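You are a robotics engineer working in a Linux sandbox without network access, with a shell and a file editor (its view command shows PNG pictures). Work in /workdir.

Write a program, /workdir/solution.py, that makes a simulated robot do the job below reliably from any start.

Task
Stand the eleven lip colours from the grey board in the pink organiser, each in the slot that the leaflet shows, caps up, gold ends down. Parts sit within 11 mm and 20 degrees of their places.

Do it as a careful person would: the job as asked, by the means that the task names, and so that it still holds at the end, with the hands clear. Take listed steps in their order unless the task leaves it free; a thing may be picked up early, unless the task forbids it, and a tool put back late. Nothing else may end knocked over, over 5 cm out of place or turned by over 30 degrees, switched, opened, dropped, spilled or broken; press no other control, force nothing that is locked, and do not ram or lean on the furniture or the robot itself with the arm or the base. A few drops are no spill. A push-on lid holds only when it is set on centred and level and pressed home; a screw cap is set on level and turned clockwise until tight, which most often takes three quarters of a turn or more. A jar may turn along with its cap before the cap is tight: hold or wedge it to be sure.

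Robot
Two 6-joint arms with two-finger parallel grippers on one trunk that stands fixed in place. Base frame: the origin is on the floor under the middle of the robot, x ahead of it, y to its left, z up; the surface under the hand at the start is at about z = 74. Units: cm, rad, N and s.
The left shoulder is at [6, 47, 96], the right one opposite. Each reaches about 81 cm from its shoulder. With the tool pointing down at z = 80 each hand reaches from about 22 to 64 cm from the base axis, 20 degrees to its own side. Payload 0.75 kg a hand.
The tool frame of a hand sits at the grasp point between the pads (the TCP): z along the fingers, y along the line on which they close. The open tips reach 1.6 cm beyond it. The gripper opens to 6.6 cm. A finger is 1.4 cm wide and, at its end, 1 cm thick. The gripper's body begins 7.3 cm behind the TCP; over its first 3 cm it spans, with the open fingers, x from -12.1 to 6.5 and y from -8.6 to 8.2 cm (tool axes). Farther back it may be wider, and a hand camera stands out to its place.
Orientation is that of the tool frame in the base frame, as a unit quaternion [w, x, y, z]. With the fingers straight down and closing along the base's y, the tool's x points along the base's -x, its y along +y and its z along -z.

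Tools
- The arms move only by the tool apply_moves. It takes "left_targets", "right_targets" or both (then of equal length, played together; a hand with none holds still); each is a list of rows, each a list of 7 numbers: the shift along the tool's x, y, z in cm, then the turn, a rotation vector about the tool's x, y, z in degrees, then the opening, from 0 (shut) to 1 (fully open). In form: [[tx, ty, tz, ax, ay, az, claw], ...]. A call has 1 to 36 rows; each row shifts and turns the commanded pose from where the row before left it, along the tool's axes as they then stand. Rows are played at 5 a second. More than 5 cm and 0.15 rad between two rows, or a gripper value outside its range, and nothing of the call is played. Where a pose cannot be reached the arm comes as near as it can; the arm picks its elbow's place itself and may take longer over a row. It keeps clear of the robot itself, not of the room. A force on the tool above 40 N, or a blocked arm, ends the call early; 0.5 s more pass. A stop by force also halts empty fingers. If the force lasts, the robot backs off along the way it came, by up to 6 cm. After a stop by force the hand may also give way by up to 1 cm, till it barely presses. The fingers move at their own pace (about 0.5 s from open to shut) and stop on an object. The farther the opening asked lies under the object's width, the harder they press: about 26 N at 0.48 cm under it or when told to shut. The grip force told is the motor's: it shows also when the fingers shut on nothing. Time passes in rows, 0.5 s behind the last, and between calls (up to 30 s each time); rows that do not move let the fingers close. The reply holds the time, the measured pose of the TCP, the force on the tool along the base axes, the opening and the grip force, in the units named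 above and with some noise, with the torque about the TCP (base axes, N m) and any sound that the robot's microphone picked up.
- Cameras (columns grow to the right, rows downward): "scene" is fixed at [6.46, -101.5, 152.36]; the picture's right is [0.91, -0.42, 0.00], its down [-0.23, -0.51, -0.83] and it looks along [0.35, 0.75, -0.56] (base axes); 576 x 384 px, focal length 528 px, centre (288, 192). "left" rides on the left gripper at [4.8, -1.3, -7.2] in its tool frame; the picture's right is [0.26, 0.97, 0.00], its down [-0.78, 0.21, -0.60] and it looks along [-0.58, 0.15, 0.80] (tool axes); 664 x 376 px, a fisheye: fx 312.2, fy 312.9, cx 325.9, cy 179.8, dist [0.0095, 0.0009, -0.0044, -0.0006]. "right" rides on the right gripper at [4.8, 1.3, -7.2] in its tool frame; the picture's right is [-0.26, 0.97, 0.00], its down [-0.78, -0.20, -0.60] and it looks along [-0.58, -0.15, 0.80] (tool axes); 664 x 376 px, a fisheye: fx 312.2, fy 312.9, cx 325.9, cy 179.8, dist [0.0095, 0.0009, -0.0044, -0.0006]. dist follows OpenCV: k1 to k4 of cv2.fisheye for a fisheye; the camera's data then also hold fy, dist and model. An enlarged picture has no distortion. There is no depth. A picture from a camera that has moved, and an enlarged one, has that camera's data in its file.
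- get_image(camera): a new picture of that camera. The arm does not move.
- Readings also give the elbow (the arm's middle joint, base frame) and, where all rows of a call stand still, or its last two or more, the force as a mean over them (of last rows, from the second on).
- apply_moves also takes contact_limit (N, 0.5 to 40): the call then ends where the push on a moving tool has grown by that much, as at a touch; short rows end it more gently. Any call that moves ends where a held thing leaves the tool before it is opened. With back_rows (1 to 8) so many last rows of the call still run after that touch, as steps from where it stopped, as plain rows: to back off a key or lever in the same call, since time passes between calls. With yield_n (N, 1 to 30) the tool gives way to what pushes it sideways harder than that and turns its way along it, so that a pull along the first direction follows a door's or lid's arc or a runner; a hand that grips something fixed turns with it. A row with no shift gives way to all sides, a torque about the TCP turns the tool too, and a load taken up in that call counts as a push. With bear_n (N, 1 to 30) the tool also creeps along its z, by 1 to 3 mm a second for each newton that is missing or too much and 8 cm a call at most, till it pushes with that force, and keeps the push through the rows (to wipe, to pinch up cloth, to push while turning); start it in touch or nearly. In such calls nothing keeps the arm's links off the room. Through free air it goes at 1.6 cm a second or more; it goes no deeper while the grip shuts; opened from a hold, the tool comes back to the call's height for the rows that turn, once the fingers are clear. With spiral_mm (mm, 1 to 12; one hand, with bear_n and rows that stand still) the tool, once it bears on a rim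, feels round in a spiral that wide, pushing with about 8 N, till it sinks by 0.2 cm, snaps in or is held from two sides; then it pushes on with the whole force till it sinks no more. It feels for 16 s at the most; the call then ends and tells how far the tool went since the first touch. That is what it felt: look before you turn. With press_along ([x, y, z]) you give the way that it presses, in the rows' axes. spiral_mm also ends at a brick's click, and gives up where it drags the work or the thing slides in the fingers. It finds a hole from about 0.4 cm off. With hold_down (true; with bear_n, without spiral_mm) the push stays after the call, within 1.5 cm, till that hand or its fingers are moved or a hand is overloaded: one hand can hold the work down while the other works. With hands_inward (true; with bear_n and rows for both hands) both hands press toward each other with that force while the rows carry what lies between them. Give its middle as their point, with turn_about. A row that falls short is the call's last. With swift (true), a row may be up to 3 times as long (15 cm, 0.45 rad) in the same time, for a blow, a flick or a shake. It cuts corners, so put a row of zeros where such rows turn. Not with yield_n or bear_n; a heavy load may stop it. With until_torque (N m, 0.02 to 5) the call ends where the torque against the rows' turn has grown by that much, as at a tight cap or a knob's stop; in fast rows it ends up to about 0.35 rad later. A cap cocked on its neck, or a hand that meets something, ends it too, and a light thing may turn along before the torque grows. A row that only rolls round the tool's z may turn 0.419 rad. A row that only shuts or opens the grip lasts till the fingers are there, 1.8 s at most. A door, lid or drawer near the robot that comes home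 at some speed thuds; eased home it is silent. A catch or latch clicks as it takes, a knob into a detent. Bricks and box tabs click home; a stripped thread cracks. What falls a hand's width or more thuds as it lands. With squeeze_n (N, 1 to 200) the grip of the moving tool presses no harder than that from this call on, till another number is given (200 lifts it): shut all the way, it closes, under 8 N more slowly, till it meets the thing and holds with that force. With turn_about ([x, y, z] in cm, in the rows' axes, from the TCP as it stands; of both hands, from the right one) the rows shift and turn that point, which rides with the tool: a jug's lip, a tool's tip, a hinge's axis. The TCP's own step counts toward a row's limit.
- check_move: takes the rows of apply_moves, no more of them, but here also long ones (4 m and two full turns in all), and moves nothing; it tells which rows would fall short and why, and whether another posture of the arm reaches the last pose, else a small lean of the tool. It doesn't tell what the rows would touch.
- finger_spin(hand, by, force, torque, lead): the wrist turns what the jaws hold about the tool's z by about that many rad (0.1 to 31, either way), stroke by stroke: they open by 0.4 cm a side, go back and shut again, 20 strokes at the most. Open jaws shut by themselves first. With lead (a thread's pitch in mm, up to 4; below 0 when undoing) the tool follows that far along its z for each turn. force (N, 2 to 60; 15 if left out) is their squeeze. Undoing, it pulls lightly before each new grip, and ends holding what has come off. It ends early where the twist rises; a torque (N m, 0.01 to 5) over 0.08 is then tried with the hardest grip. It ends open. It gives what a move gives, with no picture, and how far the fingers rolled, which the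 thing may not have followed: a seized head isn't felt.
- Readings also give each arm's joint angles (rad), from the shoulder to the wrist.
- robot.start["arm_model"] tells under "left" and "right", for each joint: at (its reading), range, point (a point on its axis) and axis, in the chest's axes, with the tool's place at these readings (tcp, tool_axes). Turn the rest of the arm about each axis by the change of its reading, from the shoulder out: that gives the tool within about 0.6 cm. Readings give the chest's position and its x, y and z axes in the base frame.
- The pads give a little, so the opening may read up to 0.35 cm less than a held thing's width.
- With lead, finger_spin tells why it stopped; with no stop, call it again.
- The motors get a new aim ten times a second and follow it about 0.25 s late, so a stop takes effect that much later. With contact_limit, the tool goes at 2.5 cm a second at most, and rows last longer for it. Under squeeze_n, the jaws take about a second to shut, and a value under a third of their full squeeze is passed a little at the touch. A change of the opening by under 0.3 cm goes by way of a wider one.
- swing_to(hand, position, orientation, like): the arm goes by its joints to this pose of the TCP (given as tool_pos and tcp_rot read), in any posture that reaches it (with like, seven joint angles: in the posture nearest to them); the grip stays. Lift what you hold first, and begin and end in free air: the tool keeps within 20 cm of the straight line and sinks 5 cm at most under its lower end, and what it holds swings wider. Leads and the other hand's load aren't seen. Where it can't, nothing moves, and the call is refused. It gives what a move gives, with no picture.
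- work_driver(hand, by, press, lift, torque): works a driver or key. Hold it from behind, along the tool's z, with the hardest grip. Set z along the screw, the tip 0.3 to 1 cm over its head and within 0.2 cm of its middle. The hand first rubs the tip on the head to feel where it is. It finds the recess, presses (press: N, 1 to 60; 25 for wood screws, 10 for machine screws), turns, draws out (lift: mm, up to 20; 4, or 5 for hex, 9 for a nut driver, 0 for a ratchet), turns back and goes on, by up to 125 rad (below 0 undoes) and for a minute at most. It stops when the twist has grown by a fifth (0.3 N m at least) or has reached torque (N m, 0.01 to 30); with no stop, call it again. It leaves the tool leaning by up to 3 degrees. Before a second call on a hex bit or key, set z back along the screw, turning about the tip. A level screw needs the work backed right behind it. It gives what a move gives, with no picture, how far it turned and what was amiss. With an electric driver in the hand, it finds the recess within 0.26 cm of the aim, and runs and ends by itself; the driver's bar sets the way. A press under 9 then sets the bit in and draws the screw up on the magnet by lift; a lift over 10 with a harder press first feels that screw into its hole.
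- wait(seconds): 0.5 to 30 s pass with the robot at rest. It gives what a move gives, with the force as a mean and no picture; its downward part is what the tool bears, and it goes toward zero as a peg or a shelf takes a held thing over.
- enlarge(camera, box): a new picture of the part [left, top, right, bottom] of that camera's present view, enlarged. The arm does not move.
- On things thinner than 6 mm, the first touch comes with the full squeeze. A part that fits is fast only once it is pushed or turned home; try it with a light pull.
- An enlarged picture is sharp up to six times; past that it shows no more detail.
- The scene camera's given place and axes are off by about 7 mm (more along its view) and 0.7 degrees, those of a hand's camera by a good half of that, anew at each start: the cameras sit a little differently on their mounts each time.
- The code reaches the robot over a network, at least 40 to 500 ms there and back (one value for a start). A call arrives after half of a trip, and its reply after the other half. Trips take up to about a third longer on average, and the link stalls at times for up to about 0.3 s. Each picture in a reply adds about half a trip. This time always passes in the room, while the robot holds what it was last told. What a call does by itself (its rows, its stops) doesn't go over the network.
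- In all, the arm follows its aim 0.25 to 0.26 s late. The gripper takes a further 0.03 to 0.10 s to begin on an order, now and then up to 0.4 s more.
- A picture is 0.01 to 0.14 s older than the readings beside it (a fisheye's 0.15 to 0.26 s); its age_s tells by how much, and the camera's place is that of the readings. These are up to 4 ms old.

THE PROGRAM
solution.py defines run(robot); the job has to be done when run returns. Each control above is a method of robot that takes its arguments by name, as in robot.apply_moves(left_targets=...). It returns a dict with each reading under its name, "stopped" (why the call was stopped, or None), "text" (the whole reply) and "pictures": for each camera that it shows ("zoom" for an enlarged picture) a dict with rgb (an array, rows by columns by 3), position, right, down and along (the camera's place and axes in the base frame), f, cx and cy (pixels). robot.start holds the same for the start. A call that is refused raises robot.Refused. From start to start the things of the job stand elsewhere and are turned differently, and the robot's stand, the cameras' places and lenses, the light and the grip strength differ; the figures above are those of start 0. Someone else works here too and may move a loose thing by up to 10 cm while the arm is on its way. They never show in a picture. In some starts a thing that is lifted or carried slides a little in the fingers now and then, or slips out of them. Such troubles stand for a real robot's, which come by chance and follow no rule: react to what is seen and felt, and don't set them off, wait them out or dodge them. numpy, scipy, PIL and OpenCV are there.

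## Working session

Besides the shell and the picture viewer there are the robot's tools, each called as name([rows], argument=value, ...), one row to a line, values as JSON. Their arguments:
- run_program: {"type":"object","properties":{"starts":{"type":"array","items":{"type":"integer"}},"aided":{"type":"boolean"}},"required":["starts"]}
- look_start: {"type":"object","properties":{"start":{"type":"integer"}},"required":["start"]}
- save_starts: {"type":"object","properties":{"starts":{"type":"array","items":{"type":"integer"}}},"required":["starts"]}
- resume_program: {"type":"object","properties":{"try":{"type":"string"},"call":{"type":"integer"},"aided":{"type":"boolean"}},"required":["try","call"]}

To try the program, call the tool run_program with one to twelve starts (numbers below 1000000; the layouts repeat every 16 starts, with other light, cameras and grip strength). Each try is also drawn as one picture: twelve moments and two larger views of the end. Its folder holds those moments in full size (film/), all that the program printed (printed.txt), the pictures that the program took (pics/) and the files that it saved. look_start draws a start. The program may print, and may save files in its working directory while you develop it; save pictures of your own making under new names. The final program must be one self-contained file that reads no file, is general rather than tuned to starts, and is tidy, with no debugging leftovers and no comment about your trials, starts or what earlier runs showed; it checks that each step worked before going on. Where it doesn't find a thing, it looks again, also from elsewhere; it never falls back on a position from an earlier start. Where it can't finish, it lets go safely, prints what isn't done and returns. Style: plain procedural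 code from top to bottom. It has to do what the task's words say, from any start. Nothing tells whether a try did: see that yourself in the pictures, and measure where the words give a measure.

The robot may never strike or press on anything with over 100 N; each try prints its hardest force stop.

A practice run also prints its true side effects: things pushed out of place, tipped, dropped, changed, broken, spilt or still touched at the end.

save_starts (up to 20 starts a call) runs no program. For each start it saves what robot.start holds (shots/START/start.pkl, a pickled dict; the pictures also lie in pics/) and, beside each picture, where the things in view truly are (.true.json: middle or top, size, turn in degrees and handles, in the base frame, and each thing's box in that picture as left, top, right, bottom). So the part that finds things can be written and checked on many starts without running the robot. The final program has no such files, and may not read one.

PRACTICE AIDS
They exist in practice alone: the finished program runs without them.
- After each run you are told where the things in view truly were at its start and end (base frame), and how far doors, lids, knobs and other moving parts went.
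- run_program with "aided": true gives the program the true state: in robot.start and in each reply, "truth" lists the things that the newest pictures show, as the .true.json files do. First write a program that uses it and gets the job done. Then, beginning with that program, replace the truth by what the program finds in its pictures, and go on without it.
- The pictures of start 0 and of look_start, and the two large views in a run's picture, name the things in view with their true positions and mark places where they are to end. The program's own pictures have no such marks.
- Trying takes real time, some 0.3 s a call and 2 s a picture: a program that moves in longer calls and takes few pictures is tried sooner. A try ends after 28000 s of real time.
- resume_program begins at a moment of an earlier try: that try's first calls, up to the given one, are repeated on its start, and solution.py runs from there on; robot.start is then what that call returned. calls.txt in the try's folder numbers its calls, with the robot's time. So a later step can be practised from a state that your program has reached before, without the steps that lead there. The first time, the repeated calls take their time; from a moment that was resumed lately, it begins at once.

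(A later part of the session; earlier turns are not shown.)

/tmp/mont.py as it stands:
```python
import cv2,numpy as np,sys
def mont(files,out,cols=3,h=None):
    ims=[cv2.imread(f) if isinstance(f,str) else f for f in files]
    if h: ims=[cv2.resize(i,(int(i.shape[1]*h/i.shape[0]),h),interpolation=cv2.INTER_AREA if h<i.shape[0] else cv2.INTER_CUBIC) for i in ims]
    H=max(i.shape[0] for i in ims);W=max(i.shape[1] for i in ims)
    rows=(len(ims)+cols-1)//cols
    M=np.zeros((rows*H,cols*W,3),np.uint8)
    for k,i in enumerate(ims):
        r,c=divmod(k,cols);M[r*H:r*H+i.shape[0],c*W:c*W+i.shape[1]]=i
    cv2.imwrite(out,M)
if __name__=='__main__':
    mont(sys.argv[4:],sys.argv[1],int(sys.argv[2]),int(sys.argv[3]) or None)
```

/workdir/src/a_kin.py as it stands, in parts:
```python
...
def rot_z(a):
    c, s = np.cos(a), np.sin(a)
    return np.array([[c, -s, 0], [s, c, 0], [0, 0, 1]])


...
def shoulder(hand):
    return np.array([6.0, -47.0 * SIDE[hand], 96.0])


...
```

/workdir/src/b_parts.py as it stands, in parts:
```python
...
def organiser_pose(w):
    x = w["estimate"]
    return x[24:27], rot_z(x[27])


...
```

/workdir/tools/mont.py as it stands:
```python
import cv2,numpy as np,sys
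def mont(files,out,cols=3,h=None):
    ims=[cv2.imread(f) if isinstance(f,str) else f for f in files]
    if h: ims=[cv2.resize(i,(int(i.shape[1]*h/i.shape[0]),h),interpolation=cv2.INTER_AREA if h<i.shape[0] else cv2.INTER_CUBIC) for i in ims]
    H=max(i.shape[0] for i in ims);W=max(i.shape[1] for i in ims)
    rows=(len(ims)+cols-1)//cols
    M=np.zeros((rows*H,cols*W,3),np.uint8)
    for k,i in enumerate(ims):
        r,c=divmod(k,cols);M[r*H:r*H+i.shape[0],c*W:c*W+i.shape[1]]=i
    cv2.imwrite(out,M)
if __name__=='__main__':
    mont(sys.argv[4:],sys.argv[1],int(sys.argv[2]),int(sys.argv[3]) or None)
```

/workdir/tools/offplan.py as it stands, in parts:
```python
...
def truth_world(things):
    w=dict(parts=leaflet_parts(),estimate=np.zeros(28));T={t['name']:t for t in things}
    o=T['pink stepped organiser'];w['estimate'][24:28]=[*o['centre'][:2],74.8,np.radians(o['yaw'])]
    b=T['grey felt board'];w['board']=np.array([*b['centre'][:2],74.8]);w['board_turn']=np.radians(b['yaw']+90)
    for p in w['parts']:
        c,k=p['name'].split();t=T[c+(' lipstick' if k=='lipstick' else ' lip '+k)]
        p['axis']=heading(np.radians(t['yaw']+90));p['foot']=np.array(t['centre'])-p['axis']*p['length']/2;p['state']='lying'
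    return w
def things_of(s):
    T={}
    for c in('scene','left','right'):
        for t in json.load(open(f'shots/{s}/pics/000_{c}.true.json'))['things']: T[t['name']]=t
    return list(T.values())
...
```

```bash
cd /workdir && cat src/b_parts.py src/e_plan.py tools/offplan.py
```

```text
# ---------------------------------------------------------------- the things of the job
PITCH, WALL, SLOT_DEPTH = 2.7, 0.3, 3.0
RIM = (3.4, 4.6, 5.8)  # rim heights of the front, middle and back row
BOARD_HALF = np.array([14.5, 29.0])
BOARD_THICKNESS = 0.8
# length, radius, length of the lower part (coloured body or gold end), where the cap begins, row
KINDS = {"gloss": (10.6, 0.9, 6.9, 7.2, 2), "tint": (8.8, 0.9, 5.65, 5.95, 1), "lipstick": (7.5, 1.0, 3.0, 3.0, 0)}
# The leaflet's steps; each row from left to right, seen from the low front.
LEAFLET = (("gloss", ("red", "yellow", "purple", "green")),
           ("tint", ("blue", "orange", "pink", "teal")),
           ("lipstick", ("black", "white", None, "brown")))


def leaflet_parts():
    """One record a lip colour: 'foot' is its lower end, 'axis' points from there to the cap."""
    parts = []
    for kind, colours in LEAFLET:
        length, radius, lower, cap, row = KINDS[kind]
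        for column, colour in enumerate(colours):
            if colour:
                paint = {"gloss": (colour, "white"), "tint": (colour, "black"), "lipstick": ("gold", colour)}[kind]
                parts.append(dict(name=f"{colour} {kind}", kind=kind, length=length, radius=radius, lower=lower,
                                  cap=cap, paint=paint, row=row, column=column, state="lost", foot=None, axis=None))
    return parts


def middle(part):
    return part["foot"] + part["axis"] * part["length"] / 2


def slot_mouth(w, part):
    """Middle of the part's slot at the height of its rim."""
    place, R = organiser_pose(w)
    return place + R @ [(part["column"] - 1.5) * PITCH, (part["row"] - 1) * PITCH, RIM[part["row"]]]


def organiser_pose(w):
    x = w["estimate"]
    return x[24:27], rot_z(x[27])


def on_board(w, points):
    """Points in the board's axes: x away from the robot, y to the left, z above the felt."""
    return (points - w["board"]) @ rot_z(w["board_turn"])


def floor_height(w, point):
    inside = np.all(np.abs(on_board(w, point)[:2]) < BOARD_HALF)
    return w["board"][2] - (0 if inside else BOARD_THICKNESS)


# ---------------------------------------------------------------- clearance
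def box_points(low, high, step):
    axes = [np.linspace(a, b, max(2, int(np.ceil((b - a) / step)) + 1)) for a, b in zip(low, high)]
    grid = np.stack(np.meshgrid(*axes, indexing="ij"), -1).reshape(-1, 3)
    return grid[np.any((grid == low) | (grid == high), axis=1)]


def finger_section(z):
    """Extent of a finger at z in the tool frame: least x, greatest x, thickness."""
    return (np.interp(z, [-7.3, -4.7, 1.6], [-2.9, -3.15, -0.6]),
            np.interp(z, [-7.3, -4.8, -3.5, 1.6], [2.0, 2.5, 1.5, 0.6]),
            np.interp(z, [-4.0, 1.6], [2.7, 0.7]))


def finger_outline():
    points = []
    for z in (1.6, 1.1, 0.6, 0, -0.8, -1.7, -2.7, -3.7, -4.8, -6):
        low, high, thick = finger_section(z)
        points += [(x, y, z) for x in np.linspace(low, high, 3) for y in (0, thick / 2, thick)]
    return np.array(points)


FINGER = finger_outline()
BODY = np.vstack([box_points([-3.6, -8.4, -10.5], [2.9, 8.4, -7.3], 1.7),  # the bar that carries the fingers
                  box_points([3.6, -2.6, -9.6], [6.3, 2.6, -7.2], 1.8),  # the hand camera
                  box_points([-3.5, -3.5, -24], [3.5, 3.5, -11], 3.5),  # motor and wrist
                  [(x, y, z) for y in (-2.2, 0, 2.2) for x, z in  # the bracket on the other side
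                   ((-12.1, -12.1), (-10.9, -9.9), (-9, -10.7), (-7.1, -11.3), (-5, -11), (-8.4, -14))]])


def hand_points(gap):
    return np.vstack([(FINGER + [0, gap / 2, 0]) * [1, s, 1] for s in (1, -1)])


def rod_points(foot, axis, length):
    return foot + np.linspace(0, length, 7)[:, None] * axis


def rod_distance(points, part):
    d = points - middle(part)
    along = d @ part["axis"]
    across = np.sqrt(np.maximum((d * d).sum(-1) - along ** 2, 0)) - part["radius"]
    along = np.abs(along) - part["length"] / 2
    return np.minimum(np.maximum(across, along), 0) + np.hypot(np.maximum(across, 0), np.maximum(along, 0))


def organiser_distance(w, points):
    place, R = organiser_pose(w)
    local = (points - place) @ R
    nearest = np.full(len(points), np.inf)
    for row, height in enumerate(RIM):
        d = np.abs(local - [0, (row - 1) * PITCH, 0]) - [2 * PITCH + WALL / 2, (PITCH + WALL) / 2, height]
        nearest = np.minimum(nearest, np.linalg.norm(np.maximum(d, 0), axis=1) + np.minimum(d.max(1), 0))
    return nearest


def room_distance(w, points):
    """Distance to the space kept for the leaflet behind the board and for the things beside it."""
    x, y, z = on_board(w, points).T
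    leaflet = np.maximum((BOARD_HALF[0] + 4 + 0.7 * z - x) * 0.82, z - 27)
    left = np.maximum(BOARD_HALF[1] + 4.5 - y, z - 9 - np.clip(y - BOARD_HALF[1] - 4.5, 0, 7))
    right = np.maximum(BOARD_HALF[1] + 5 + y, z - 4)
    return np.minimum(leaflet, np.minimum(left, right))


def things_distance(w, points, skip=None):
    nearest = np.minimum(organiser_distance(w, points), room_distance(w, points)).min()
    low, high = points.min(0) - 9, points.max(0) + 9
    for part in w["parts"]:
        if part is not skip and part["state"] in ("lying", "standing") and np.all((low < middle(part)) & (middle(part) < high)):
            nearest = min(nearest, rod_distance(points, part).min())
    return nearest


def hand_clearance(w, p, R, gap, skip=None):
    """Least room round the fingers, and round the rest of the hand, which must also clear the board."""
    body = p + BODY @ R.T
    return (things_distance(w, p + hand_points(gap) @ R.T, skip),
            min(things_distance(w, body), body[:, 2].min() - w["board"][2]))


def reach(hand, p, R):
    """Joint angles for a pose, if it lies well inside the arm's range."""
    q = inverse(hand, p, R)
    if q is None or q[2] < 0.62 or q[4] < 0.25 or np.any(q < JOINT_LOW + 0.1) or np.any(q > JOINT_HIGH - 0.1):
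        return None
    return q


def strain(q):
    """A small cost for a stretched arm and for a nearly straight wrist."""
    return max(0, 1.0 - q[2]) + max(0, 0.5 - q[4]) + max(0, abs(q[5]) - 2.7) + max(0, abs(q[3]) - 2.4)


# ---------------------------------------------------------------- planning
SLANTS = np.radians([45, 55, 65, 75])  # angles between the fingers and a part that is held by its cap
GRIP_BELOW_TOP = 1.25
PICK_GAP = 3.4
TIP_ROOM = 0.25  # between the fingertips and the board


def grasp_pose(point, axis, slant, radius):
    """Tool pose that grips a lying part at a point of its axis.

    The fingers lean from the end that the axis points to, by the slant from the axis; the camera is on that side."""
    z = -np.cos(slant) * axis - np.sin(slant) * UP
    x = np.sin(slant) * axis - np.cos(slant) * UP
    height = 1.6 * np.sin(slant) + 0.55 * abs(np.cos(slant)) + TIP_ROOM - radius
    return point - z * height / np.sin(slant), np.column_stack([x, np.cross(z, x), z])


def cap_grasp(part, slant):
    point = part["foot"] + part["axis"] * (part["length"] - GRIP_BELOW_TOP)
    return grasp_pose(point, part["axis"], slant, part["radius"])


def hold_of(part, p, R):
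    """The part's foot and axis in the frame of a tool at this pose."""
    return R.T @ (part["foot"] - p), R.T @ part["axis"]


def pick_merit(w, hand, part, p, R):
    """How good a grasp is (1 at best, below 0 if something is in the way); None if out of reach."""
    q = reach(hand, p, R)
    if q is None or reach(hand, p + 5 * UP, R) is None:
        return None
    fingers, body = hand_clearance(w, p, R, PICK_GAP, part)
    return min(1.0, (fingers - 0.1) / 0.7, (body - 0.4) / 1.2) - 0.5 * strain(q)


def insertion_pose(w, part, hold, azimuth, lean, depth):
    """Tool pose that holds the part so deep in its slot, leaning to the front, the fingers pointing to the azimuth."""
    _, O = organiser_pose(w)
    foot, axis = hold
    ahead = unit(UP - axis * axis[2])
    level = heading(azimuth)
    R = rot_vec(O[:, 0] * lean) @ np.column_stack([UP, level, np.cross(UP, level)]) @ np.array([axis, ahead, np.cross(axis, ahead)])
    tip = slot_mouth(w, part) - depth * UP + O[:, 1] * np.tan(lean) * (depth - 0.65)
    return tip - R @ foot, R


def plan_insertion(w, hand, part, hold):
    """Best way to bring a part held like this into its slot: (merit, azimuth, lean, depth), or None."""
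    back = w["estimate"][27] + np.pi / 2
    if part["kind"] == "tint":  # square: its faces must stay along the slot's walls
        turns = [(side + off, abs(off) / 80) for side in (0, -90, 90) for off in (0, -8, 8)]
    else:
        turns = [(turn, 0) for turn in range(-180, 180, 10)]
    best = None
    for lean, depth, cost in ((0, 1.7, 0), (7, 1.5, 0.15), (13, 1.3, 0.35)):
        for turn, twist in turns:
            azimuth = back + np.radians(turn)
            p, R = insertion_pose(w, part, hold, azimuth, np.radians(lean), depth)
            q = reach(hand, p, R)
            if q is None or reach(hand, p + (depth + 3.5) * UP, R) is None:
                continue
            ceiling = 1 - cost - twist - 0.5 * strain(q) - abs(turn) / 2000
            if best and ceiling <= best[0]:
                continue
            fingers, body = hand_clearance(w, p, R, 2 * part["radius"] + 0.5, part)
            merit = ceiling - 1 + min(1.0, (fingers + 0.2) / 0.7, (body - 0.2) / 1.2)
            if not best or merit > best[0]:
                best = (merit, azimuth, np.radians(lean), depth)
    return best


def ways_in(w, part):
    """(merit, hand, slant) for each way to hold the part for its slot, the best first."""
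    sample = dict(part, foot=np.zeros(3), axis=heading(0))
    ways = []
    for slant in SLANTS:
        hold = hold_of(sample, *cap_grasp(sample, slant))
        for hand in HANDS:
            plan = plan_insertion(w, hand, part, hold)
            if plan:
                ways.append((plan[0] - 0.2 * abs(slant - np.radians(58)), hand, slant))
    return sorted(ways, key=lambda way: -way[0])


def plan_direct(w, part, ways):
    """Best (merit, hand, slant) with which the part can go from where it lies straight to its slot."""
    best = None
    for merit, hand, slant in ways:
        pick = pick_merit(w, hand, part, *cap_grasp(part, slant))
        if pick is not None and (not best or min(merit, pick) + 0.1 * (merit + pick - 2) > best[0]):
            best = (min(merit, pick) + 0.1 * (merit + pick - 2), hand, slant)
    return best


def carry_grasps(w, part):
    """(merit, hand, p, R) for grasps near the part's middle, the best first."""
    grasps = []
    for shift in (0, -2, 2):
        point = middle(part) + shift * part["axis"]
        for way in (1, -1):
            for slant in np.radians([45, 60, 75, 90, 105, 120]):
                p, R = grasp_pose(point, way * part["axis"], slant, part["radius"])
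                for hand in HANDS:
                    merit = pick_merit(w, hand, part, p, R)
                    if merit is not None:
                        grasps.append((merit - 0.04 * abs(shift) - 0.1 * abs(slant - np.radians(85)), hand, p, R))
    return sorted(grasps, key=lambda grasp: -grasp[0])


def free_places(w, part):
    """Copies of the part laid on free felt at many places and headings, each with the cost of taking it there."""
    others = [other for other in w["parts"] if other is not part and other["state"] == "lying"]
    places = []
    for x in np.arange(-10, 10.1, 2.5):
        for y in np.arange(-24, 24.1, 3):
            centre = w["board"] + rot_z(w["board_turn"]) @ [x, y, part["radius"]]
            for angle in np.radians(np.arange(0, 180, 20)):
                axis = heading(angle)
                rod = rod_points(centre - axis * part["length"] / 2, axis, part["length"])
                edge = (BOARD_HALF - np.abs(on_board(w, rod)[:, :2])).min()
                if edge < 2.5:
                    continue
                room = min([organiser_distance(w, rod).min() - 1] + [rod_distance(rod, other).min() for other in others])
                if room > 2.8:
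                    cost = 0.004 * np.linalg.norm(centre - middle(part)) + 0.04 * max(0, 5 - room) + 0.04 * max(0, 6 - edge)
                    places += [(cost, dict(part, foot=centre - s * axis * part["length"] / 2, axis=s * axis)) for s in (1, -1)]
    return sorted(places, key=lambda place: place[0])


def laying_pose(part, place, p, R):
    """Where a tool that grips the part at pose (p, R) must be to lay it at that place."""
    turn = rot_z(np.arctan2(place["axis"][1], place["axis"][0]) - np.arctan2(part["axis"][1], part["axis"][0]))
    return place["foot"] + turn @ (p - part["foot"]), turn @ R


def plan_relay(w, part, ways, grasps):
    """Best (merit, hand, p, R, place): lay the part where a hand can take it by the cap for its slot."""
    grasps = [grasp for hand in HANDS for grasp in [g for g in grasps if g[1] == hand][:8]]
    if not grasps or not ways:
        return None
    state, part["state"] = part["state"], "held"
    top = min(ways[0][0], max(grasp[0] for grasp in grasps))
    best = None
    for cost, place in free_places(w, part):
        if best and top - cost <= best[0] + 0.03:
            break
        floor = best[0] + cost if best else -np.inf
        onward = plan_direct(w, place, [way for way in ways[:3] if way[0] > floor])
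        if not onward or onward[0] <= floor:
            continue
        for merit, hand, p, R in grasps:
            if best and min(merit, onward[0]) - cost <= best[0]:
                continue
            laying = pick_merit(w, hand, place, *laying_pose(part, place, p, R))
            if laying is not None and (not best or min(merit, onward[0], laying) - cost > best[0]):
                best = (min(merit, onward[0], laying) - cost, hand, p, R, place)
    part["state"] = state
    return best
import sys,json,time,re
exec(''.join(open(f'src/{n}.py').read() for n in('a_kin','b_parts','e_plan')))
def truth_world(things):
    w=dict(parts=leaflet_parts(),estimate=np.zeros(28));T={t['name']:t for t in things}
    o=T['pink stepped organiser'];w['estimate'][24:28]=[*o['centre'][:2],74.8,np.radians(o['yaw'])]
    b=T['grey felt board'];w['board']=np.array([*b['centre'][:2],74.8]);w['board_turn']=np.radians(b['yaw']+90)
    for p in w['parts']:
        c,k=p['name'].split();t=T[c+(' lipstick' if k=='lipstick' else ' lip '+k)]
        p['axis']=heading(np.radians(t['yaw']+90));p['foot']=np.array(t['centre'])-p['axis']*p['length']/2;p['state']='lying'
    return w
def things_of(s):
    T={}
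    for c in('scene','left','right'):
        for t in json.load(open(f'shots/{s}/pics/000_{c}.true.json'))['things']: T[t['name']]=t
    return list(T.values())
if __name__=='__main__':
  for s in map(int,sys.argv[1:]):
    w=truth_world(things_of(s));out=[];t0=time.time()
    for part in w['parts']:
        ways=ways_in(w,part)
        if not ways: out.append(part['name']+' NONE');continue
        d=plan_direct(w,part,ways);txt=part['name'][:3]+f'[{ways[0][0]:.1f}'
        if not d or d[0]<min(.6,ways[0][0]-.25):
            r=plan_relay(w,part,ways,carry_grasps(w,part))
            if r is None: txt+=' NORELAY'
            else:
                txt+=f' {r[1][0]}{r[0]:.1f}>';part.update(foot=r[4]['foot'],axis=r[4]['axis']);d=plan_direct(w,part,ways)
        if d:
            pl=plan_insertion(w,d[1],part,hold_of(part,*cap_grasp(part,d[2])))
            txt+=f' {d[1][0].upper()}{d[0]:.1f} s{np.degrees(d[2]):.0f} a{np.degrees(wrap(pl[1]-w["estimate"][27]-np.pi/2)):.0f} l{np.degrees(pl[2]):.0f}'
        out.append(txt+']')
        part.update(state='standing',axis=UP,foot=slot_mouth(w,part)-3*UP)
    print(s,f'{time.time()-t0:.0f}s',' '.join(out),flush=True)
```

```bash
cd /workdir && cat tools/probe_base.py tools/fit1.py tools/fit2.py
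```

```text
import numpy as np, cv2, json, pickle
from scipy.spatial.transform import Rotation as Rot
def qR(q): return Rot.from_quat([q[1],q[2],q[3],q[0]]).as_matrix()
S={}
LOG=[]
def init(robot):
    S['robot']=robot; S['r']=robot.start
    for h in ('left','right'):
        S[h]=dict(p=np.array(robot.start[h+'_tool_pos'],float),R=qR(robot.start[h+'_tcp_rot']),g=min(1,robot.start[h+'_gripper_width']/6.6))
def rows_to(h,p,R,g=None,step=2.5,ang=0.1,pad=0):
    a=S[h]; p=np.array(p,float); g=a['g'] if g is None else g
    rv=Rot.from_matrix(a['R'].T@R).as_rotvec()
    n=int(max(1,np.ceil(np.linalg.norm(p-a['p'])/step),np.ceil(np.linalg.norm(rv)/ang)))
    d=(p-a['p'])/n; rows=[]; Rc=a['R']
    for i in range(n):
        rows.append([*map(float,Rc.T@d),*map(float,np.degrees(rv/n)),g]); Rc=Rc@Rot.from_rotvec(rv/n).as_matrix()
    a.update(p=p,R=R,g=g)
    return rows+[[0,0,0,0,0,0,g]]*pad
def go(h,p,R=None,g=None,tag='',**k):
    kw={x:k.pop(x) for x in list(k) if x not in('step','ang','pad')}
    R=S[h]['R'] if R is None else R
    rows=rows_to(h,p,R,g,**k)
    for i in range(0,len(rows),36):
        r=S['robot'].apply_moves(**{h+'_targets':rows[i:i+36]},**kw)
    S['r']=r
    e=np.array(r[h+'_tool_pos'])-S[h]['p']; er=np.degrees(Rot.from_matrix(qR(r[h+'_tcp_rot'])@R.T).as_rotvec())
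    print(tag,h,'t',r['time'],'cmd',np.round(S[h]['p'],2),'err',np.round(e,2),np.round(er,1),'q',r[h+'_joint angles'],'F',r[h+'_wrist_force'],'w',r[h+'_gripper_width'],r['stopped'] or '')
    LOG.append(dict(tag=tag,h=h,p=S[h]['p'].copy(),R=R.copy(),r={k:v for k,v in r.items() if k!='pictures'}))
    return r
def tool(az,tilt,roll=0):
    # fingers lean by tilt towards azimuth az; roll 0: camera on the near/lower side
    R0=np.diag([-1.,1,-1])
    return Rot.from_euler('z',az,degrees=True).as_matrix()@Rot.from_euler('y',-tilt,degrees=True).as_matrix()@R0@Rot.from_euler('z',roll,degrees=True).as_matrix()
def proj(pic,P):
    d=np.atleast_2d(P)-pic['position']; x=d@pic['right'];y=d@pic['down'];z=d@pic['along']
    if pic.get('model')=='fisheye':
        r=np.hypot(x,y)+1e-9; t=np.arctan2(r,z); k=pic['dist']; td=t*(1+k[0]*t**2+k[1]*t**4+k[2]*t**6+k[3]*t**8)
        return np.c_[pic['cx']+pic['f']*td*x/r,pic['cy']+pic['fy']*td*y/r]
    return np.c_[pic['cx']+pic['f']*x/z,pic['cy']+pic['f']*y/z]
PICS=[]
def keep(tag,r,cam):
    PICS.append(dict(tag=tag,pic=r['pictures'][cam],r={k:v for k,v in r.items() if k!='pictures'})); return r['pictures'][cam]
def snap(cam,tag=''): return keep(tag,S['robot'].get_image(camera=cam),cam)
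def zoom(cam,box,tag=''): return keep(tag,S['robot'].enlarge(camera=cam,box=[int(b) for b in box]),'zoom')
def zoom_scene(P,half,tag=''):
    sc=S['robot'].start['pictures']['scene']; u=proj(sc,P)[0]; s=half*sc['f']/((np.array(P)-sc['position'])@sc['along'])
    return zoom('scene',[max(0,u[0]-1.5*s),max(0,u[1]-s),min(576,u[0]+1.5*s),min(384,u[1]+s)],tag)
def dump(): pickle.dump(dict(log=LOG,pics=PICS,start={k:v for k,v in S['robot'].start.items()}),open('data.pkl','wb'))
def Rx(a): c,s=np.cos(a),np.sin(a); return np.array([[1,0,0],[0,c,-s],[0,s,c]])
def Ry(a): c,s=np.cos(a),np.sin(a); return np.array([[c,0,s],[0,1,0],[-s,0,c]])
def Rz(a): c,s=np.cos(a),np.sin(a); return np.array([[c,-s,0],[s,c,0],[0,0,1]])
SG={'right':1,'left':-1}
WT=np.array([[0,0,1.],[0,1,0],[-1,0,0]])
LO=np.array([-3.054,-1.815,0.035,-3.054,-1.833,-3.054]);HI=np.array([3.054,1.222,3.107,3.054,2.199,3.054])
def fk(h,q):
    s=SG[h];R1=Rz(s*q[0]);e=np.array([6,-47*s,96.])+R1@Ry(q[1])@[5.955,0,30]
    Rf=R1@Ry(q[1]+q[2]-np.pi/2);w=e+30*Rf[:,0];R=Rf@Rx(s*q[3])@Ry(q[4])@Rx(s*q[5])@WT
    return w+20*R[:,2],R
def ik(h,p,R):
    s=SG[h];w=p-20*R[:,2]-[6,-47*s,96.];r=np.hypot(w[0],w[1]);d=np.linalg.norm(w);a=np.hypot(5.955,30);b=30
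    if d>a+b-0.05: return None
    az=np.arctan2(w[1],w[0]);el=np.arctan2(w[2],r)
    q2=np.pi/2-el-np.arccos((a*a+d*d-b*b)/(2*a*d))-np.arctan2(5.955,30)
    pf=np.arccos((b*b+d*d-a*a)/(2*b*d))-el
    M=(Rz(az)@Ry(pf)).T@R@WT.T
    q6=np.arccos(np.clip(M[0,0],-1,1));q5=np.arctan2(M[1,0],-M[2,0]);q7=np.arctan2(M[0,1],M[0,2])
    q=np.array([s*az,q2,pf-q2+np.pi/2,s*q5,q6,s*q7])
    return q if np.all(q>LO+.03) and np.all(q<HI-.03) else None
def goj(h,p,R,g=None,tag=''):
    q0=ik(h,S[h]['p'],S[h]['R']);q1=ik(h,np.array(p,float),R)
    if q1 is None: print(tag,'unreachable'); return None
    n=int(max(2,np.abs(q1-q0).max()/0.08,np.linalg.norm(np.array(p)-S[h]['p'])/2.))
    rows=[]
    for t in np.linspace(0,1,n+1)[1:]:
        pp,RR=fk(h,q0+(q1-q0)*t); rows+=rows_to(h,pp,RR,g,step=4,ang=.14)
    for i in range(0,len(rows),36): S['robot'].apply_moves(**{h+'_targets':rows[i:i+36]})
    return go(h,p,R,g,tag=tag)
CAMP={'right':np.array([4.8,1.3,-7.2]),'left':np.array([4.8,-1.3,-7.2])}
CAMA={'right':np.array([-.58,-.15,.8]),'left':np.array([-.58,.15,.8])}
def zoom_hand(h,pic,P,half,tag=''):
    u=proj(pic,P)[0]; s=half*312/np.linalg.norm(np.array(P)-pic['position'])
    return zoom(h,[max(0,u[0]-s),max(0,u[1]-s),min(664,u[0]+s),min(376,u[1]+s)],tag)
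import sys;sys.path.insert(0,'tools')
from probe_base import *
from scipy.optimize import least_squares
def rims(H,pitch=2.7,n=4):
    P=[];N=[];T=[];K=[]
    ts=(np.arange(n)+.5)/n*.72+.14
    for j in range(4):
        for i in range(4):
            for t in ts: P.append([(i-2+t)*pitch,(j-1.5)*pitch,H[min(j,2)]]);T.append([1,0,0]);N.append([0,1,0])
    for j in range(3):
        for i in range(5):
            for t in ts: P.append([(i-2)*pitch,(j-1.5+t)*pitch,H[j]]);T.append([0,1,0]);N.append([1,0,0])
    return np.array(P),np.array(T,float),np.array(N,float)
def samp(im,xy): return cv2.remap(im,xy[...,0].astype(np.float32),xy[...,1].astype(np.float32),cv2.INTER_LINEAR,borderMode=cv2.BORDER_CONSTANT,borderValue=np.nan)
def ridge(pic,g,R,t,P,T,N,rng,wall=.3):
    W=P@R.T+t;u=proj(pic,W);tt=proj(pic,W+.2*T@R.T)-u;tn=tt/np.linalg.norm(tt,axis=1,keepdims=True);n=np.c_[-tn[:,1],tn[:,0]]
    hw=np.abs(((proj(pic,W+wall/2*N@R.T)-u)*n).sum(1))
    s=np.arange(-rng,rng+.01,.5)
    def prof(off): return sum(samp(g,u[:,None]+k*tt[:,None]+(s[None]+off[:,None])[...,None]*n[:,None]) for k in(-1,-.5,0,.5,1))/5
    d=1.2
    a=prof(-hw+d)-prof(-hw-d);b=prof(hw-d)-prof(hw+d)
    sc=np.nan_to_num(np.minimum(a,b)+.3*(a+b))
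    k=np.argmax(sc[:,1:-1],1)+1;i=np.arange(len(k));l,c,r=sc[i,k-1],sc[i,k],sc[i,k+1]
    off=s[k]+.5*np.clip((l-r)/(2*(l-2*c+r)-1e-9),-1,1)
    return u+off[:,None]*n,n,c
def fit(pic,R,t,H,ranges=(14,8,4,3),wall=.3):
    g=np.log(cv2.GaussianBlur(pic['rgb'].astype(np.float32).mean(2),(0,0),.8)+10)
    P,T,N=rims(H)
    for rg in ranges:
        m,n,c=ridge(pic,g,R,t,P,T,N,rg,wall);ok=c>.12
        f=lambda x:((proj(pic,P[ok]@(Rot.from_rotvec(x[:3]).as_matrix()@R).T+t+x[3:])-m[ok])*n[ok]).sum(1)
        o=least_squares(f,np.zeros(6),loss='cauchy',f_scale=rg/5);R=Rot.from_rotvec(o.x[:3]).as_matrix()@R;t=t+o.x[3:]
    return R,t,m,n,ok,o.fun
def coarse(pic,R,t,H):
    g=np.log(pic['rgb'].astype(np.float32).mean(2)+10);px=pic['f']/np.linalg.norm(t-pic['position'])
    e=np.clip(cv2.GaussianBlur(g,(0,0),.12*px)-cv2.GaussianBlur(g,(0,0),.4*px),-.15,.15)
    P,_,_=rims(H);best=(-9,)
    d=np.stack(np.meshgrid(np.arange(-4,4.01,.15),np.arange(-4,4.01,.15)),-1).reshape(-1,2)
    for a in np.radians(np.arange(-8,8.1,2)):
        R2=Rz(a)@R;u=proj(pic,P@R2.T+t);v=np.nan_to_num(samp(e,u[None]+d[:,None]*px)).mean(1);k=v.argmax()
        if v[k]>best[0]:
            z=(t-pic['position'])@pic['along'];best=(v[k],R2,t+(d[k,0]*pic['right']+d[k,1]*pic['down'])*px*z/pic['f'])
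    return best[1:]
if __name__=='__main__':
    D=pickle.load(open('runs/005_start9/data.pkl','rb'));V=[p for p in D['pics'] if p['tag']=='viewz']
    for v,L in zip(V,[l for l in D['log'] if l['tag']=='view']): v['r']=L['r']
    R0=Rz(np.radians(-24));t0=np.array([39.6,-12.3,74.8]);H=[3.4,4.6,5.8];pitch=2.7
    F=[coarse(v['pic'],R0,t0,H) for v in V]
    for it in range(1):
        F=[fit(v['pic'],f[0],f[1],H) for v,f in zip(V,F)]
        good=[i for i,f in enumerate(F) if (np.abs(f[5])<1).sum()>70]
        def res(x):
            P,_,_=rims([x[0],x[1],5.8]);out=[]
            for k,i in enumerate(good):
                R,t,m,n,ok,_=F[i];y=x[2+6*k:8+6*k]
                out.append(((proj(V[i]['pic'],P[ok]@(Rot.from_rotvec(y[:3]).as_matrix()@R).T+t+y[3:])-m[ok])*n[ok]).sum(1))
            return np.concatenate(out)
        good=good[::2]
        o=least_squares(res,np.r_[H[:2],np.zeros(6*len(good))],loss='cauchy',f_scale=1,max_nfev=8);H=[*o.x[:2],5.8];print(H,len(good),np.median(np.abs(o.fun)))
    out=[]
    for i,(v,f) in enumerate(zip(V,F)):
        pic=v['pic'];R,t=f[:2];h='right' if i<22 else 'left'
        E=R0@R.T;cam=E@(pic['position']-t)+t0
        Rt=qR(v['r'][h+'_tcp_rot']);tcp=E@(np.array(v['r'][h+'_tool_pos'])-t)+t0
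        rv=Rot.from_matrix(E).as_rotvec()
        print(i,(np.abs(f[5])<1).sum(),'dcam',np.round(cam-pic['position'],2),'dtcp',np.round(tcp-v['r'][h+'_tool_pos'],2),'rot',np.round(np.degrees(rv),1),'tool',np.round(np.degrees(Rt.T@rv),1),np.round(np.delete(v['r'][h+'_joint angles'],2),1))
        out.append(dict(h=h,E=E,cam=cam,pic={k:x for k,x in pic.items() if k!='rgb'},r=v['r'],n=(np.abs(f[5])<1).sum(),R=R,t=t))
    pickle.dump(out,open('/tmp/fits9.pkl','wb'))
import sys;sys.path.insert(0,'tools')
from probe_base import *
from scipy.optimize import least_squares
F=pickle.load(open('/tmp/fits9.pkl','rb'))
D=pickle.load(open('runs/005_start9/data.pkl','rb'))
Ls=[l for l in D['log'] if l['tag']=='view']
for f,L in zip(F,Ls):
    h=f['h'];f['p']=np.array(f['r'][h+'_tool_pos']);f['Rt']=qR(f['r'][h+'_tcp_rot']);f['q']=ik(h,f['p'],f['Rt'])
    if f['q'] is None: f['q']=np.delete(f['r'][h+'_joint angles'],2)
    f['C']=np.c_[f['pic']['right'],f['pic']['down'],f['pic']['along']]
    f['Rc']=f['Rt'].T@f['C'];f['pc']=f['Rt'].T@(f['pic']['position']-f['p'])
    f['dq']=ik(h,L['p'],L['R'])-f['q']
print(np.round([F[0]['pc'],F[5]['pc'],F[30]['pc'],F[40]['pc']],2))
def pot(h,q,m):
    s=SG[h];R1=Rz(s*q[0]);e=R1@Ry(q[1])@[5.955,0,30];Rf=R1@Ry(q[1]+q[2]-np.pi/2);p,R=fk(h,q);w=p-20*R[:,2]
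    return .8*e[2]*.66+.9*(e+15*Rf[:,0])[2]+.8*(w+9*R[:,2]-m*R[:,0])[2]
def grav(h,q): return np.array([-(pot(h,q+1e-4*e,1)-pot(h,q,1))/1e-4 for e in np.eye(6)])*.098
for f in F: f['g']=grav(f['h'],f['q'])
def model(x,f,use):
    h=f['h'];y=x[3+(30 if h=='left' else 0):][:30]
    q=f['q']+y[:6]+use[0]*y[12:18]*f['g']+use[1]*y[18:24]*np.tanh(f['dq']/.002)+use[2]*y[24:30]*np.tanh(f['g']/.05)
    p0,R0=fk(h,f['q']);p,R=fk(h,q);p=p+f['p']-p0
    C=R@R0.T@f['C']@Rot.from_rotvec(y[6:9]).as_matrix();c=p+R@(f['pc']+y[9:12]*10)
    Ro=Rz(np.radians(-24)+x[2]);to=np.array([39.6+x[0]*10,-12.3+x[1]*10,74.8])
    # organiser in camera, predicted vs measured
    Rm=f['C'].T@f['R'];tm=f['C'].T@(f['t']+f['R']@[0,0,4.6]-f['pic']['position'])
    return np.r_[C.T@(to+[0,0,4.6]-c)-tm,np.degrees(Rot.from_matrix(C.T@Ro@Rm.T).as_rotvec())]
for use in([0,0,0],[1,0,0],[1,1,0],[1,0,1],[1,1,1]):
    o=least_squares(lambda x:np.r_[np.concatenate([model(x,f,use)*[10,10,10,3,3,3] for f in F]),x*10],np.zeros(63))
    r=np.array([model(o.x,f,use) for f in F]);print(use,'rms R',np.round(r[:22].std(0),3),'L',np.round(r[22:].std(0),3),np.round(o.x[:3]*[10,10,57],2))
    if use in([1,0,0],[1,1,1]):
      for k in(0,30):
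        y=o.x[3+k:];print('  off',np.round(np.degrees(y[:6]),2),'camr',np.round(np.degrees(y[6:9]),2),'camp',np.round(y[9:12]*10,2),'\n  sag',np.round(np.degrees(y[12:18]),2),'play',np.round(np.degrees(y[18:24]),2),'gplay',np.round(np.degrees(y[24:30]),2))
print(np.round(F[0]['g'],2),np.round(F[30]['g'],2))
```

View /workdir/start0/pics/000_scene.png

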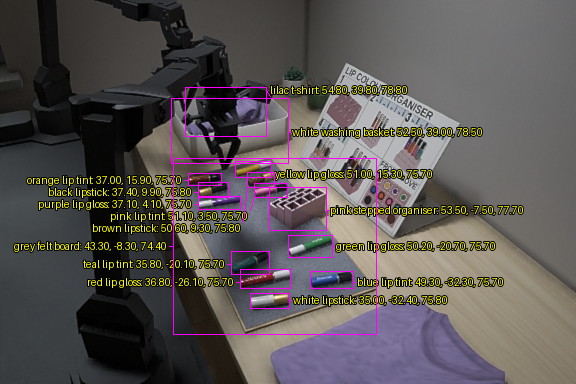

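```bash
cd /workdir && ls runs runs/*/ | head -80; cat shots/3/pics/000_scene.true.json | head -c 2500; python tools/mont.py /tmp/m.png 4 300 shots/{0,1,2,3,4,5,6,7,8,9,10,11,12,13,14,15}/pics/000_scene.png
```

```text
runs:
002_start1
003_start1
004_start8
005_start9
006_start9
007_start9

runs/002_start1/:
pics

runs/003_start1/:
calls.txt
film
film.png
pics
printed.txt
solution.py

runs/004_start8/:
calls.txt
data.pkl
film
film.png
pics
printed.txt
solution.py

runs/005_start9/:
calls.txt
data.pkl
film
film.png
pics
printed.txt
solution.py

runs/006_start9/:
calls.txt
film
film.png
out.pkl
pics
printed.txt
solution.py

runs/007_start9/:
calls.txt
film
film.png
out.pkl
pics
printed.txt
solution.py
{"time_s": 0.0, "things": [{"name": "pink stepped organiser", "centre": [53.2, -1.9, 77.7], "size": [11.1, 8.4, 5.8], "yaw": 1.0, "tilt": 0, "foot_top_z": [74.8, 80.6], "box": [330, 187, 361, 221]}, {"name": "red lip gloss", "centre": [38.0, -17.5, 75.7], "size": [1.8, 1.8, 10.6], "yaw": -96.0, "tilt": 90, "foot_top_z": [74.8, 76.6]}, {"name": "yellow lip gloss", "centre": [50.8, 24.4, 75.7], "size": [1.8, 1.8, 10.6], "yaw": -83.0, "tilt": 90, "foot_top_z": [74.8, 76.6], "box": [269, 169, 283, 186]}, {"name": "purple lip gloss", "centre": [37.3, 12.7, 75.7], "size": [1.8, 1.8, 10.6], "yaw": 82.0, "tilt": 90, "foot_top_z": [74.8, 76.6], "box": [261, 204, 289, 223]}, {"name": "green lip gloss", "centre": [51.2, -11.6, 75.7], "size": [1.8, 1.8, 10.6], "yaw": 95.0, "tilt": 90, "foot_top_z": [74.8, 76.6], "box": [355, 220, 370, 235]}, {"name": "blue lip tint", "centre": [50.7, -23.2, 75.7], "size": [1.8, 1.8, 8.8], "yaw": -100.0, "tilt": 90, "foot_top_z": [74.8, 76.6], "box": [374, 245, 398, 263]}, {"name": "orange lip tint", "centre": [36.8, 24.5, 75.7], "size": [1.8, 1.8, 8.8],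 "yaw": -100.0, "tilt": 90, "foot_top_z": [74.8, 76.6], "box": [238, 188, 262, 204]}, {"name": "pink lip tint", "centre": [51.3, 12.6, 75.7], "size": [1.8, 1.8, 8.8], "yaw": -92.0, "tilt": 90, "foot_top_z": [74.8, 76.6], "box": [294, 188, 307, 201]}, {"name": "teal lip tint", "centre": [36.8, -11.5, 75.7], "size": [1.8, 1.8, 8.8], "yaw": -79.0, "tilt": 90, "foot_top_z": [74.8, 76.6], "box": [318, 262, 326, 270]}, {"name": "black lipstick", "centre": [37.4, 18.5, 75.8], "size": [2.0, 2.0, 7.5], "yaw": -85.0, "tilt": 90, "foot_top_z": [74.8, 76.8], "box": [254, 195, 273, 213]}, {"name": "white lipstick", "centre": [36.5, -23.8, 75.8], "size": [2.0, 2.0, 7.5], "yaw": 78.0, "tilt": 90, "foot_top_z": [74.8, 76.8], "box": [356, 273, 370, 286]}, {"name": "brown lipstick", "centre": [50.6, 18.4, 75.8], "size": [2.0, 2.0, 7.5], "yaw": 101.0, "tilt": 90, "foot_top_z": [74.8, 76.8], "box": [284, 179, 300, 193]}, {"name": "grey felt board", "centre": [43.9, 0.5, 74.4], "size": [58.0, 29.0, 0.8], "yaw": -90.0, "tilt": 0, "foot_top_z": [74.0, 74.8], "box": [225, 162, 414, 305]}, {"name": "lilac t-shirt", "centre": [54.8, 49.8, 78.8], "corners": [[40.0, 56.2, 75.1], [44.7, 41.3, 74.6], [62.3, 43.5, 80.5], [61.9, 58.8, 74.7]], "top_z": 88.8, "box": [201, 103, 267, 157]}, {"name": "white washing basket", "centre": [52.5, 49.0, 78.5], "size": [31.0, 25.0, 9.0], "yaw": 180.0, "tilt": 0, "foot_top_z": [74.
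```

View /tmp/m.png

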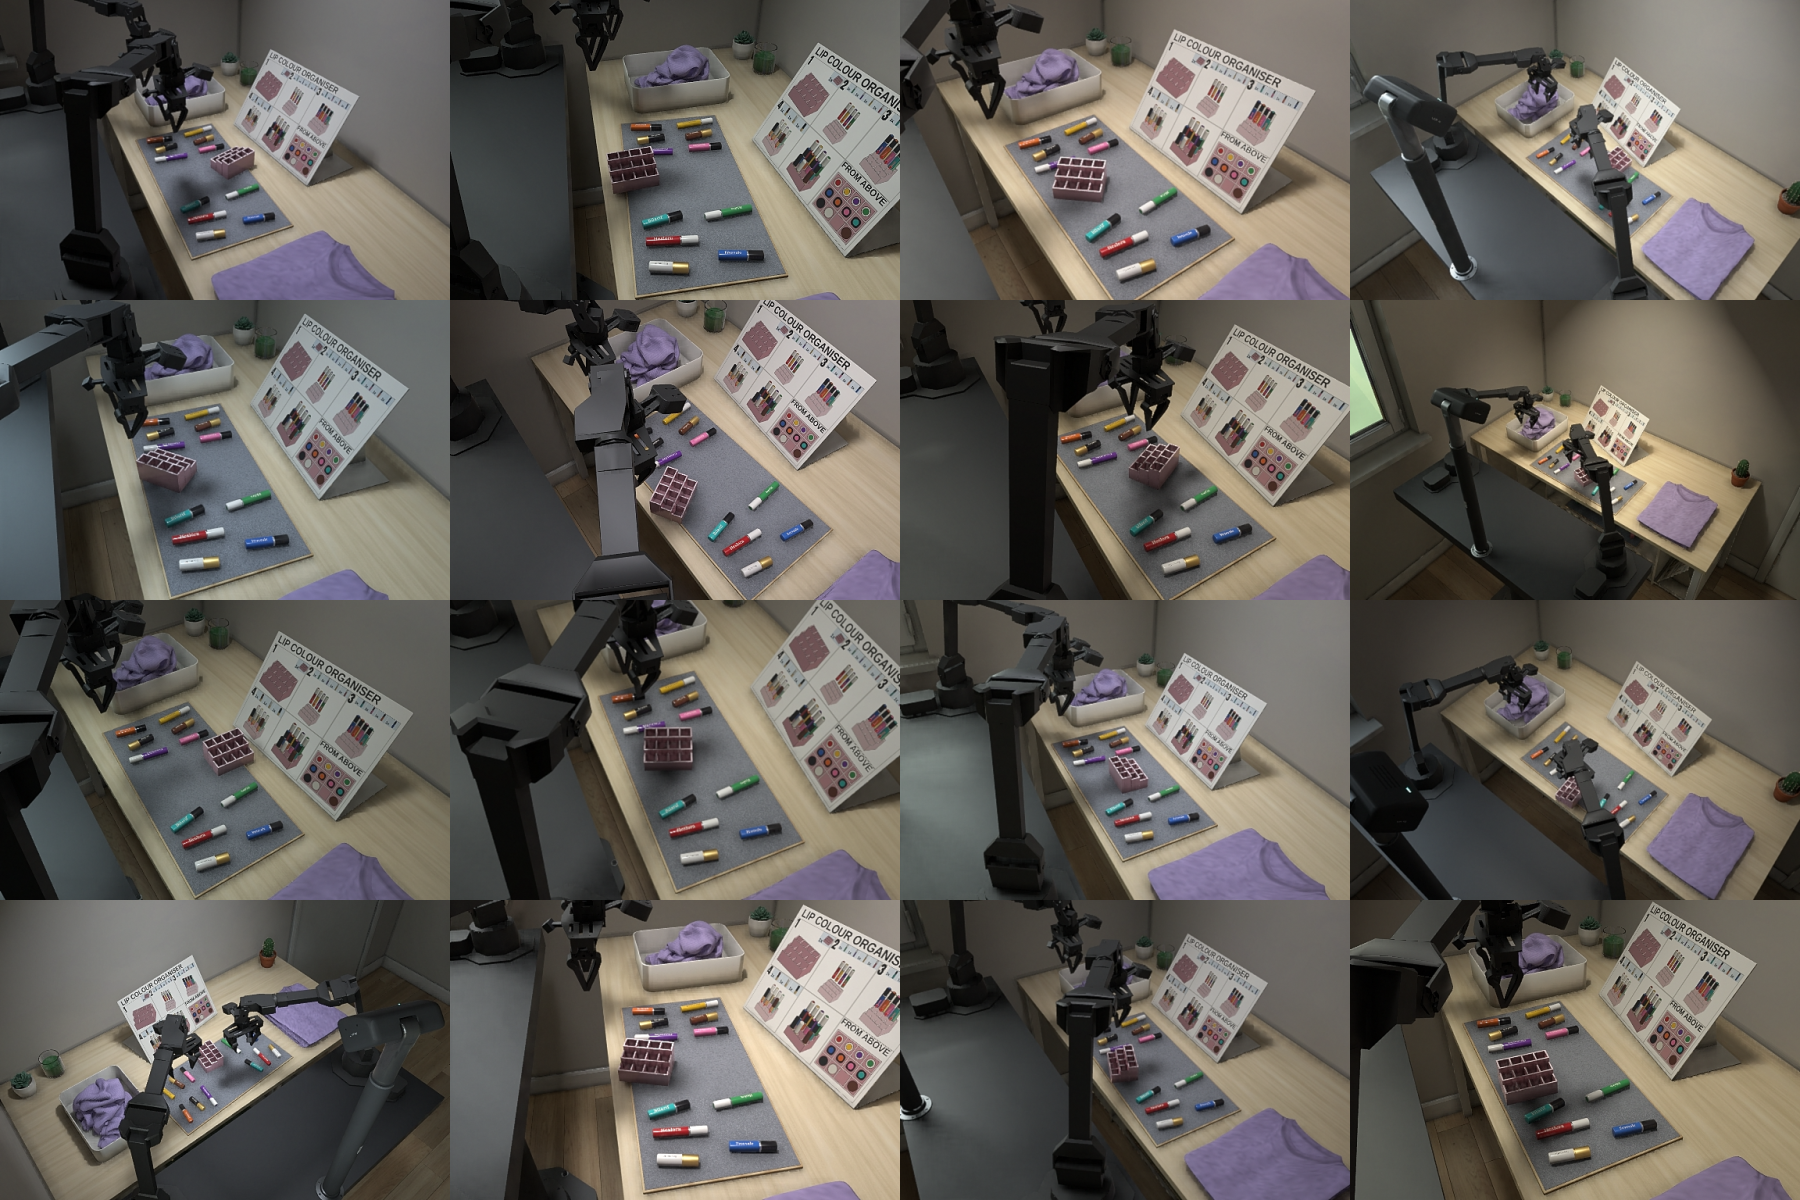

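```bash
cd /workdir && cat > /tmp/lay.py <<'E'
import sys;sys.path.insert(0,'tools')
from offplan import *
ims=[]
for s in range(16):
    T=things_of(s)
    if s==7: T.append(dict(name='brown lipstick',centre=[58.7,16.6,75.8],yaw=100))
    w=truth_world(T);im=np.full((260,400,3),255,np.uint8)
    U=lambda p:(int(200-p[1]*4),int(290-p[0]*4))
    B=[w['board']+rot_z(w['board_turn'])@[a*14.5,b*29,0] for a,b in((1,1),(1,-1),(-1,-1),(-1,1))]
    cv2.fillPoly(im,[np.array([U(p) for p in B])],(200,200,200))
    o,R=organiser_pose(w)
    cv2.fillPoly(im,[np.array([U(o+R@[a*5.55,b*4.2,0]) for a,b in((1,1),(1,-1),(-1,-1),(-1,1))])],(200,150,255))
    cv2.line(im,U(o+R@[-5.5,4.2,0]),U(o+R@[5.5,4.2,0]),(100,0,160),3)
    col=dict(red=(0,0,220),yellow=(0,220,220),purple=(160,0,120),green=(0,160,0),blue=(220,60,0),orange=(0,130,255),pink=(180,80,255),teal=(140,140,0),black=(0,0,0),white=(255,255,255),brown=(30,60,110),gold=(60,170,200))
    for p in w['parts']:
        cv2.line(im,U(p['foot']),U(p['foot']+p['axis']*p['lower']),col[p['paint'][0]],6)
        cv2.line(im,U(p['foot']+p['axis']*p['cap']),U(p['foot']+p['axis']*p['length']),col[p['paint'][1]],6)
    for h in HANDS:
        cv2.circle(im,U(shoulder(h)),4*55,(255,0,0),1)
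    cv2.putText(im,str(s),(5,20),0,.7,(0,0,0),2);ims.append(im)
cv2.imwrite('/tmp/lay.png',np.vstack([np.hstack(ims[i:i+4]) for i in range(0,16,4)]))
E
python /tmp/lay.py
```

```text
(no output)
```

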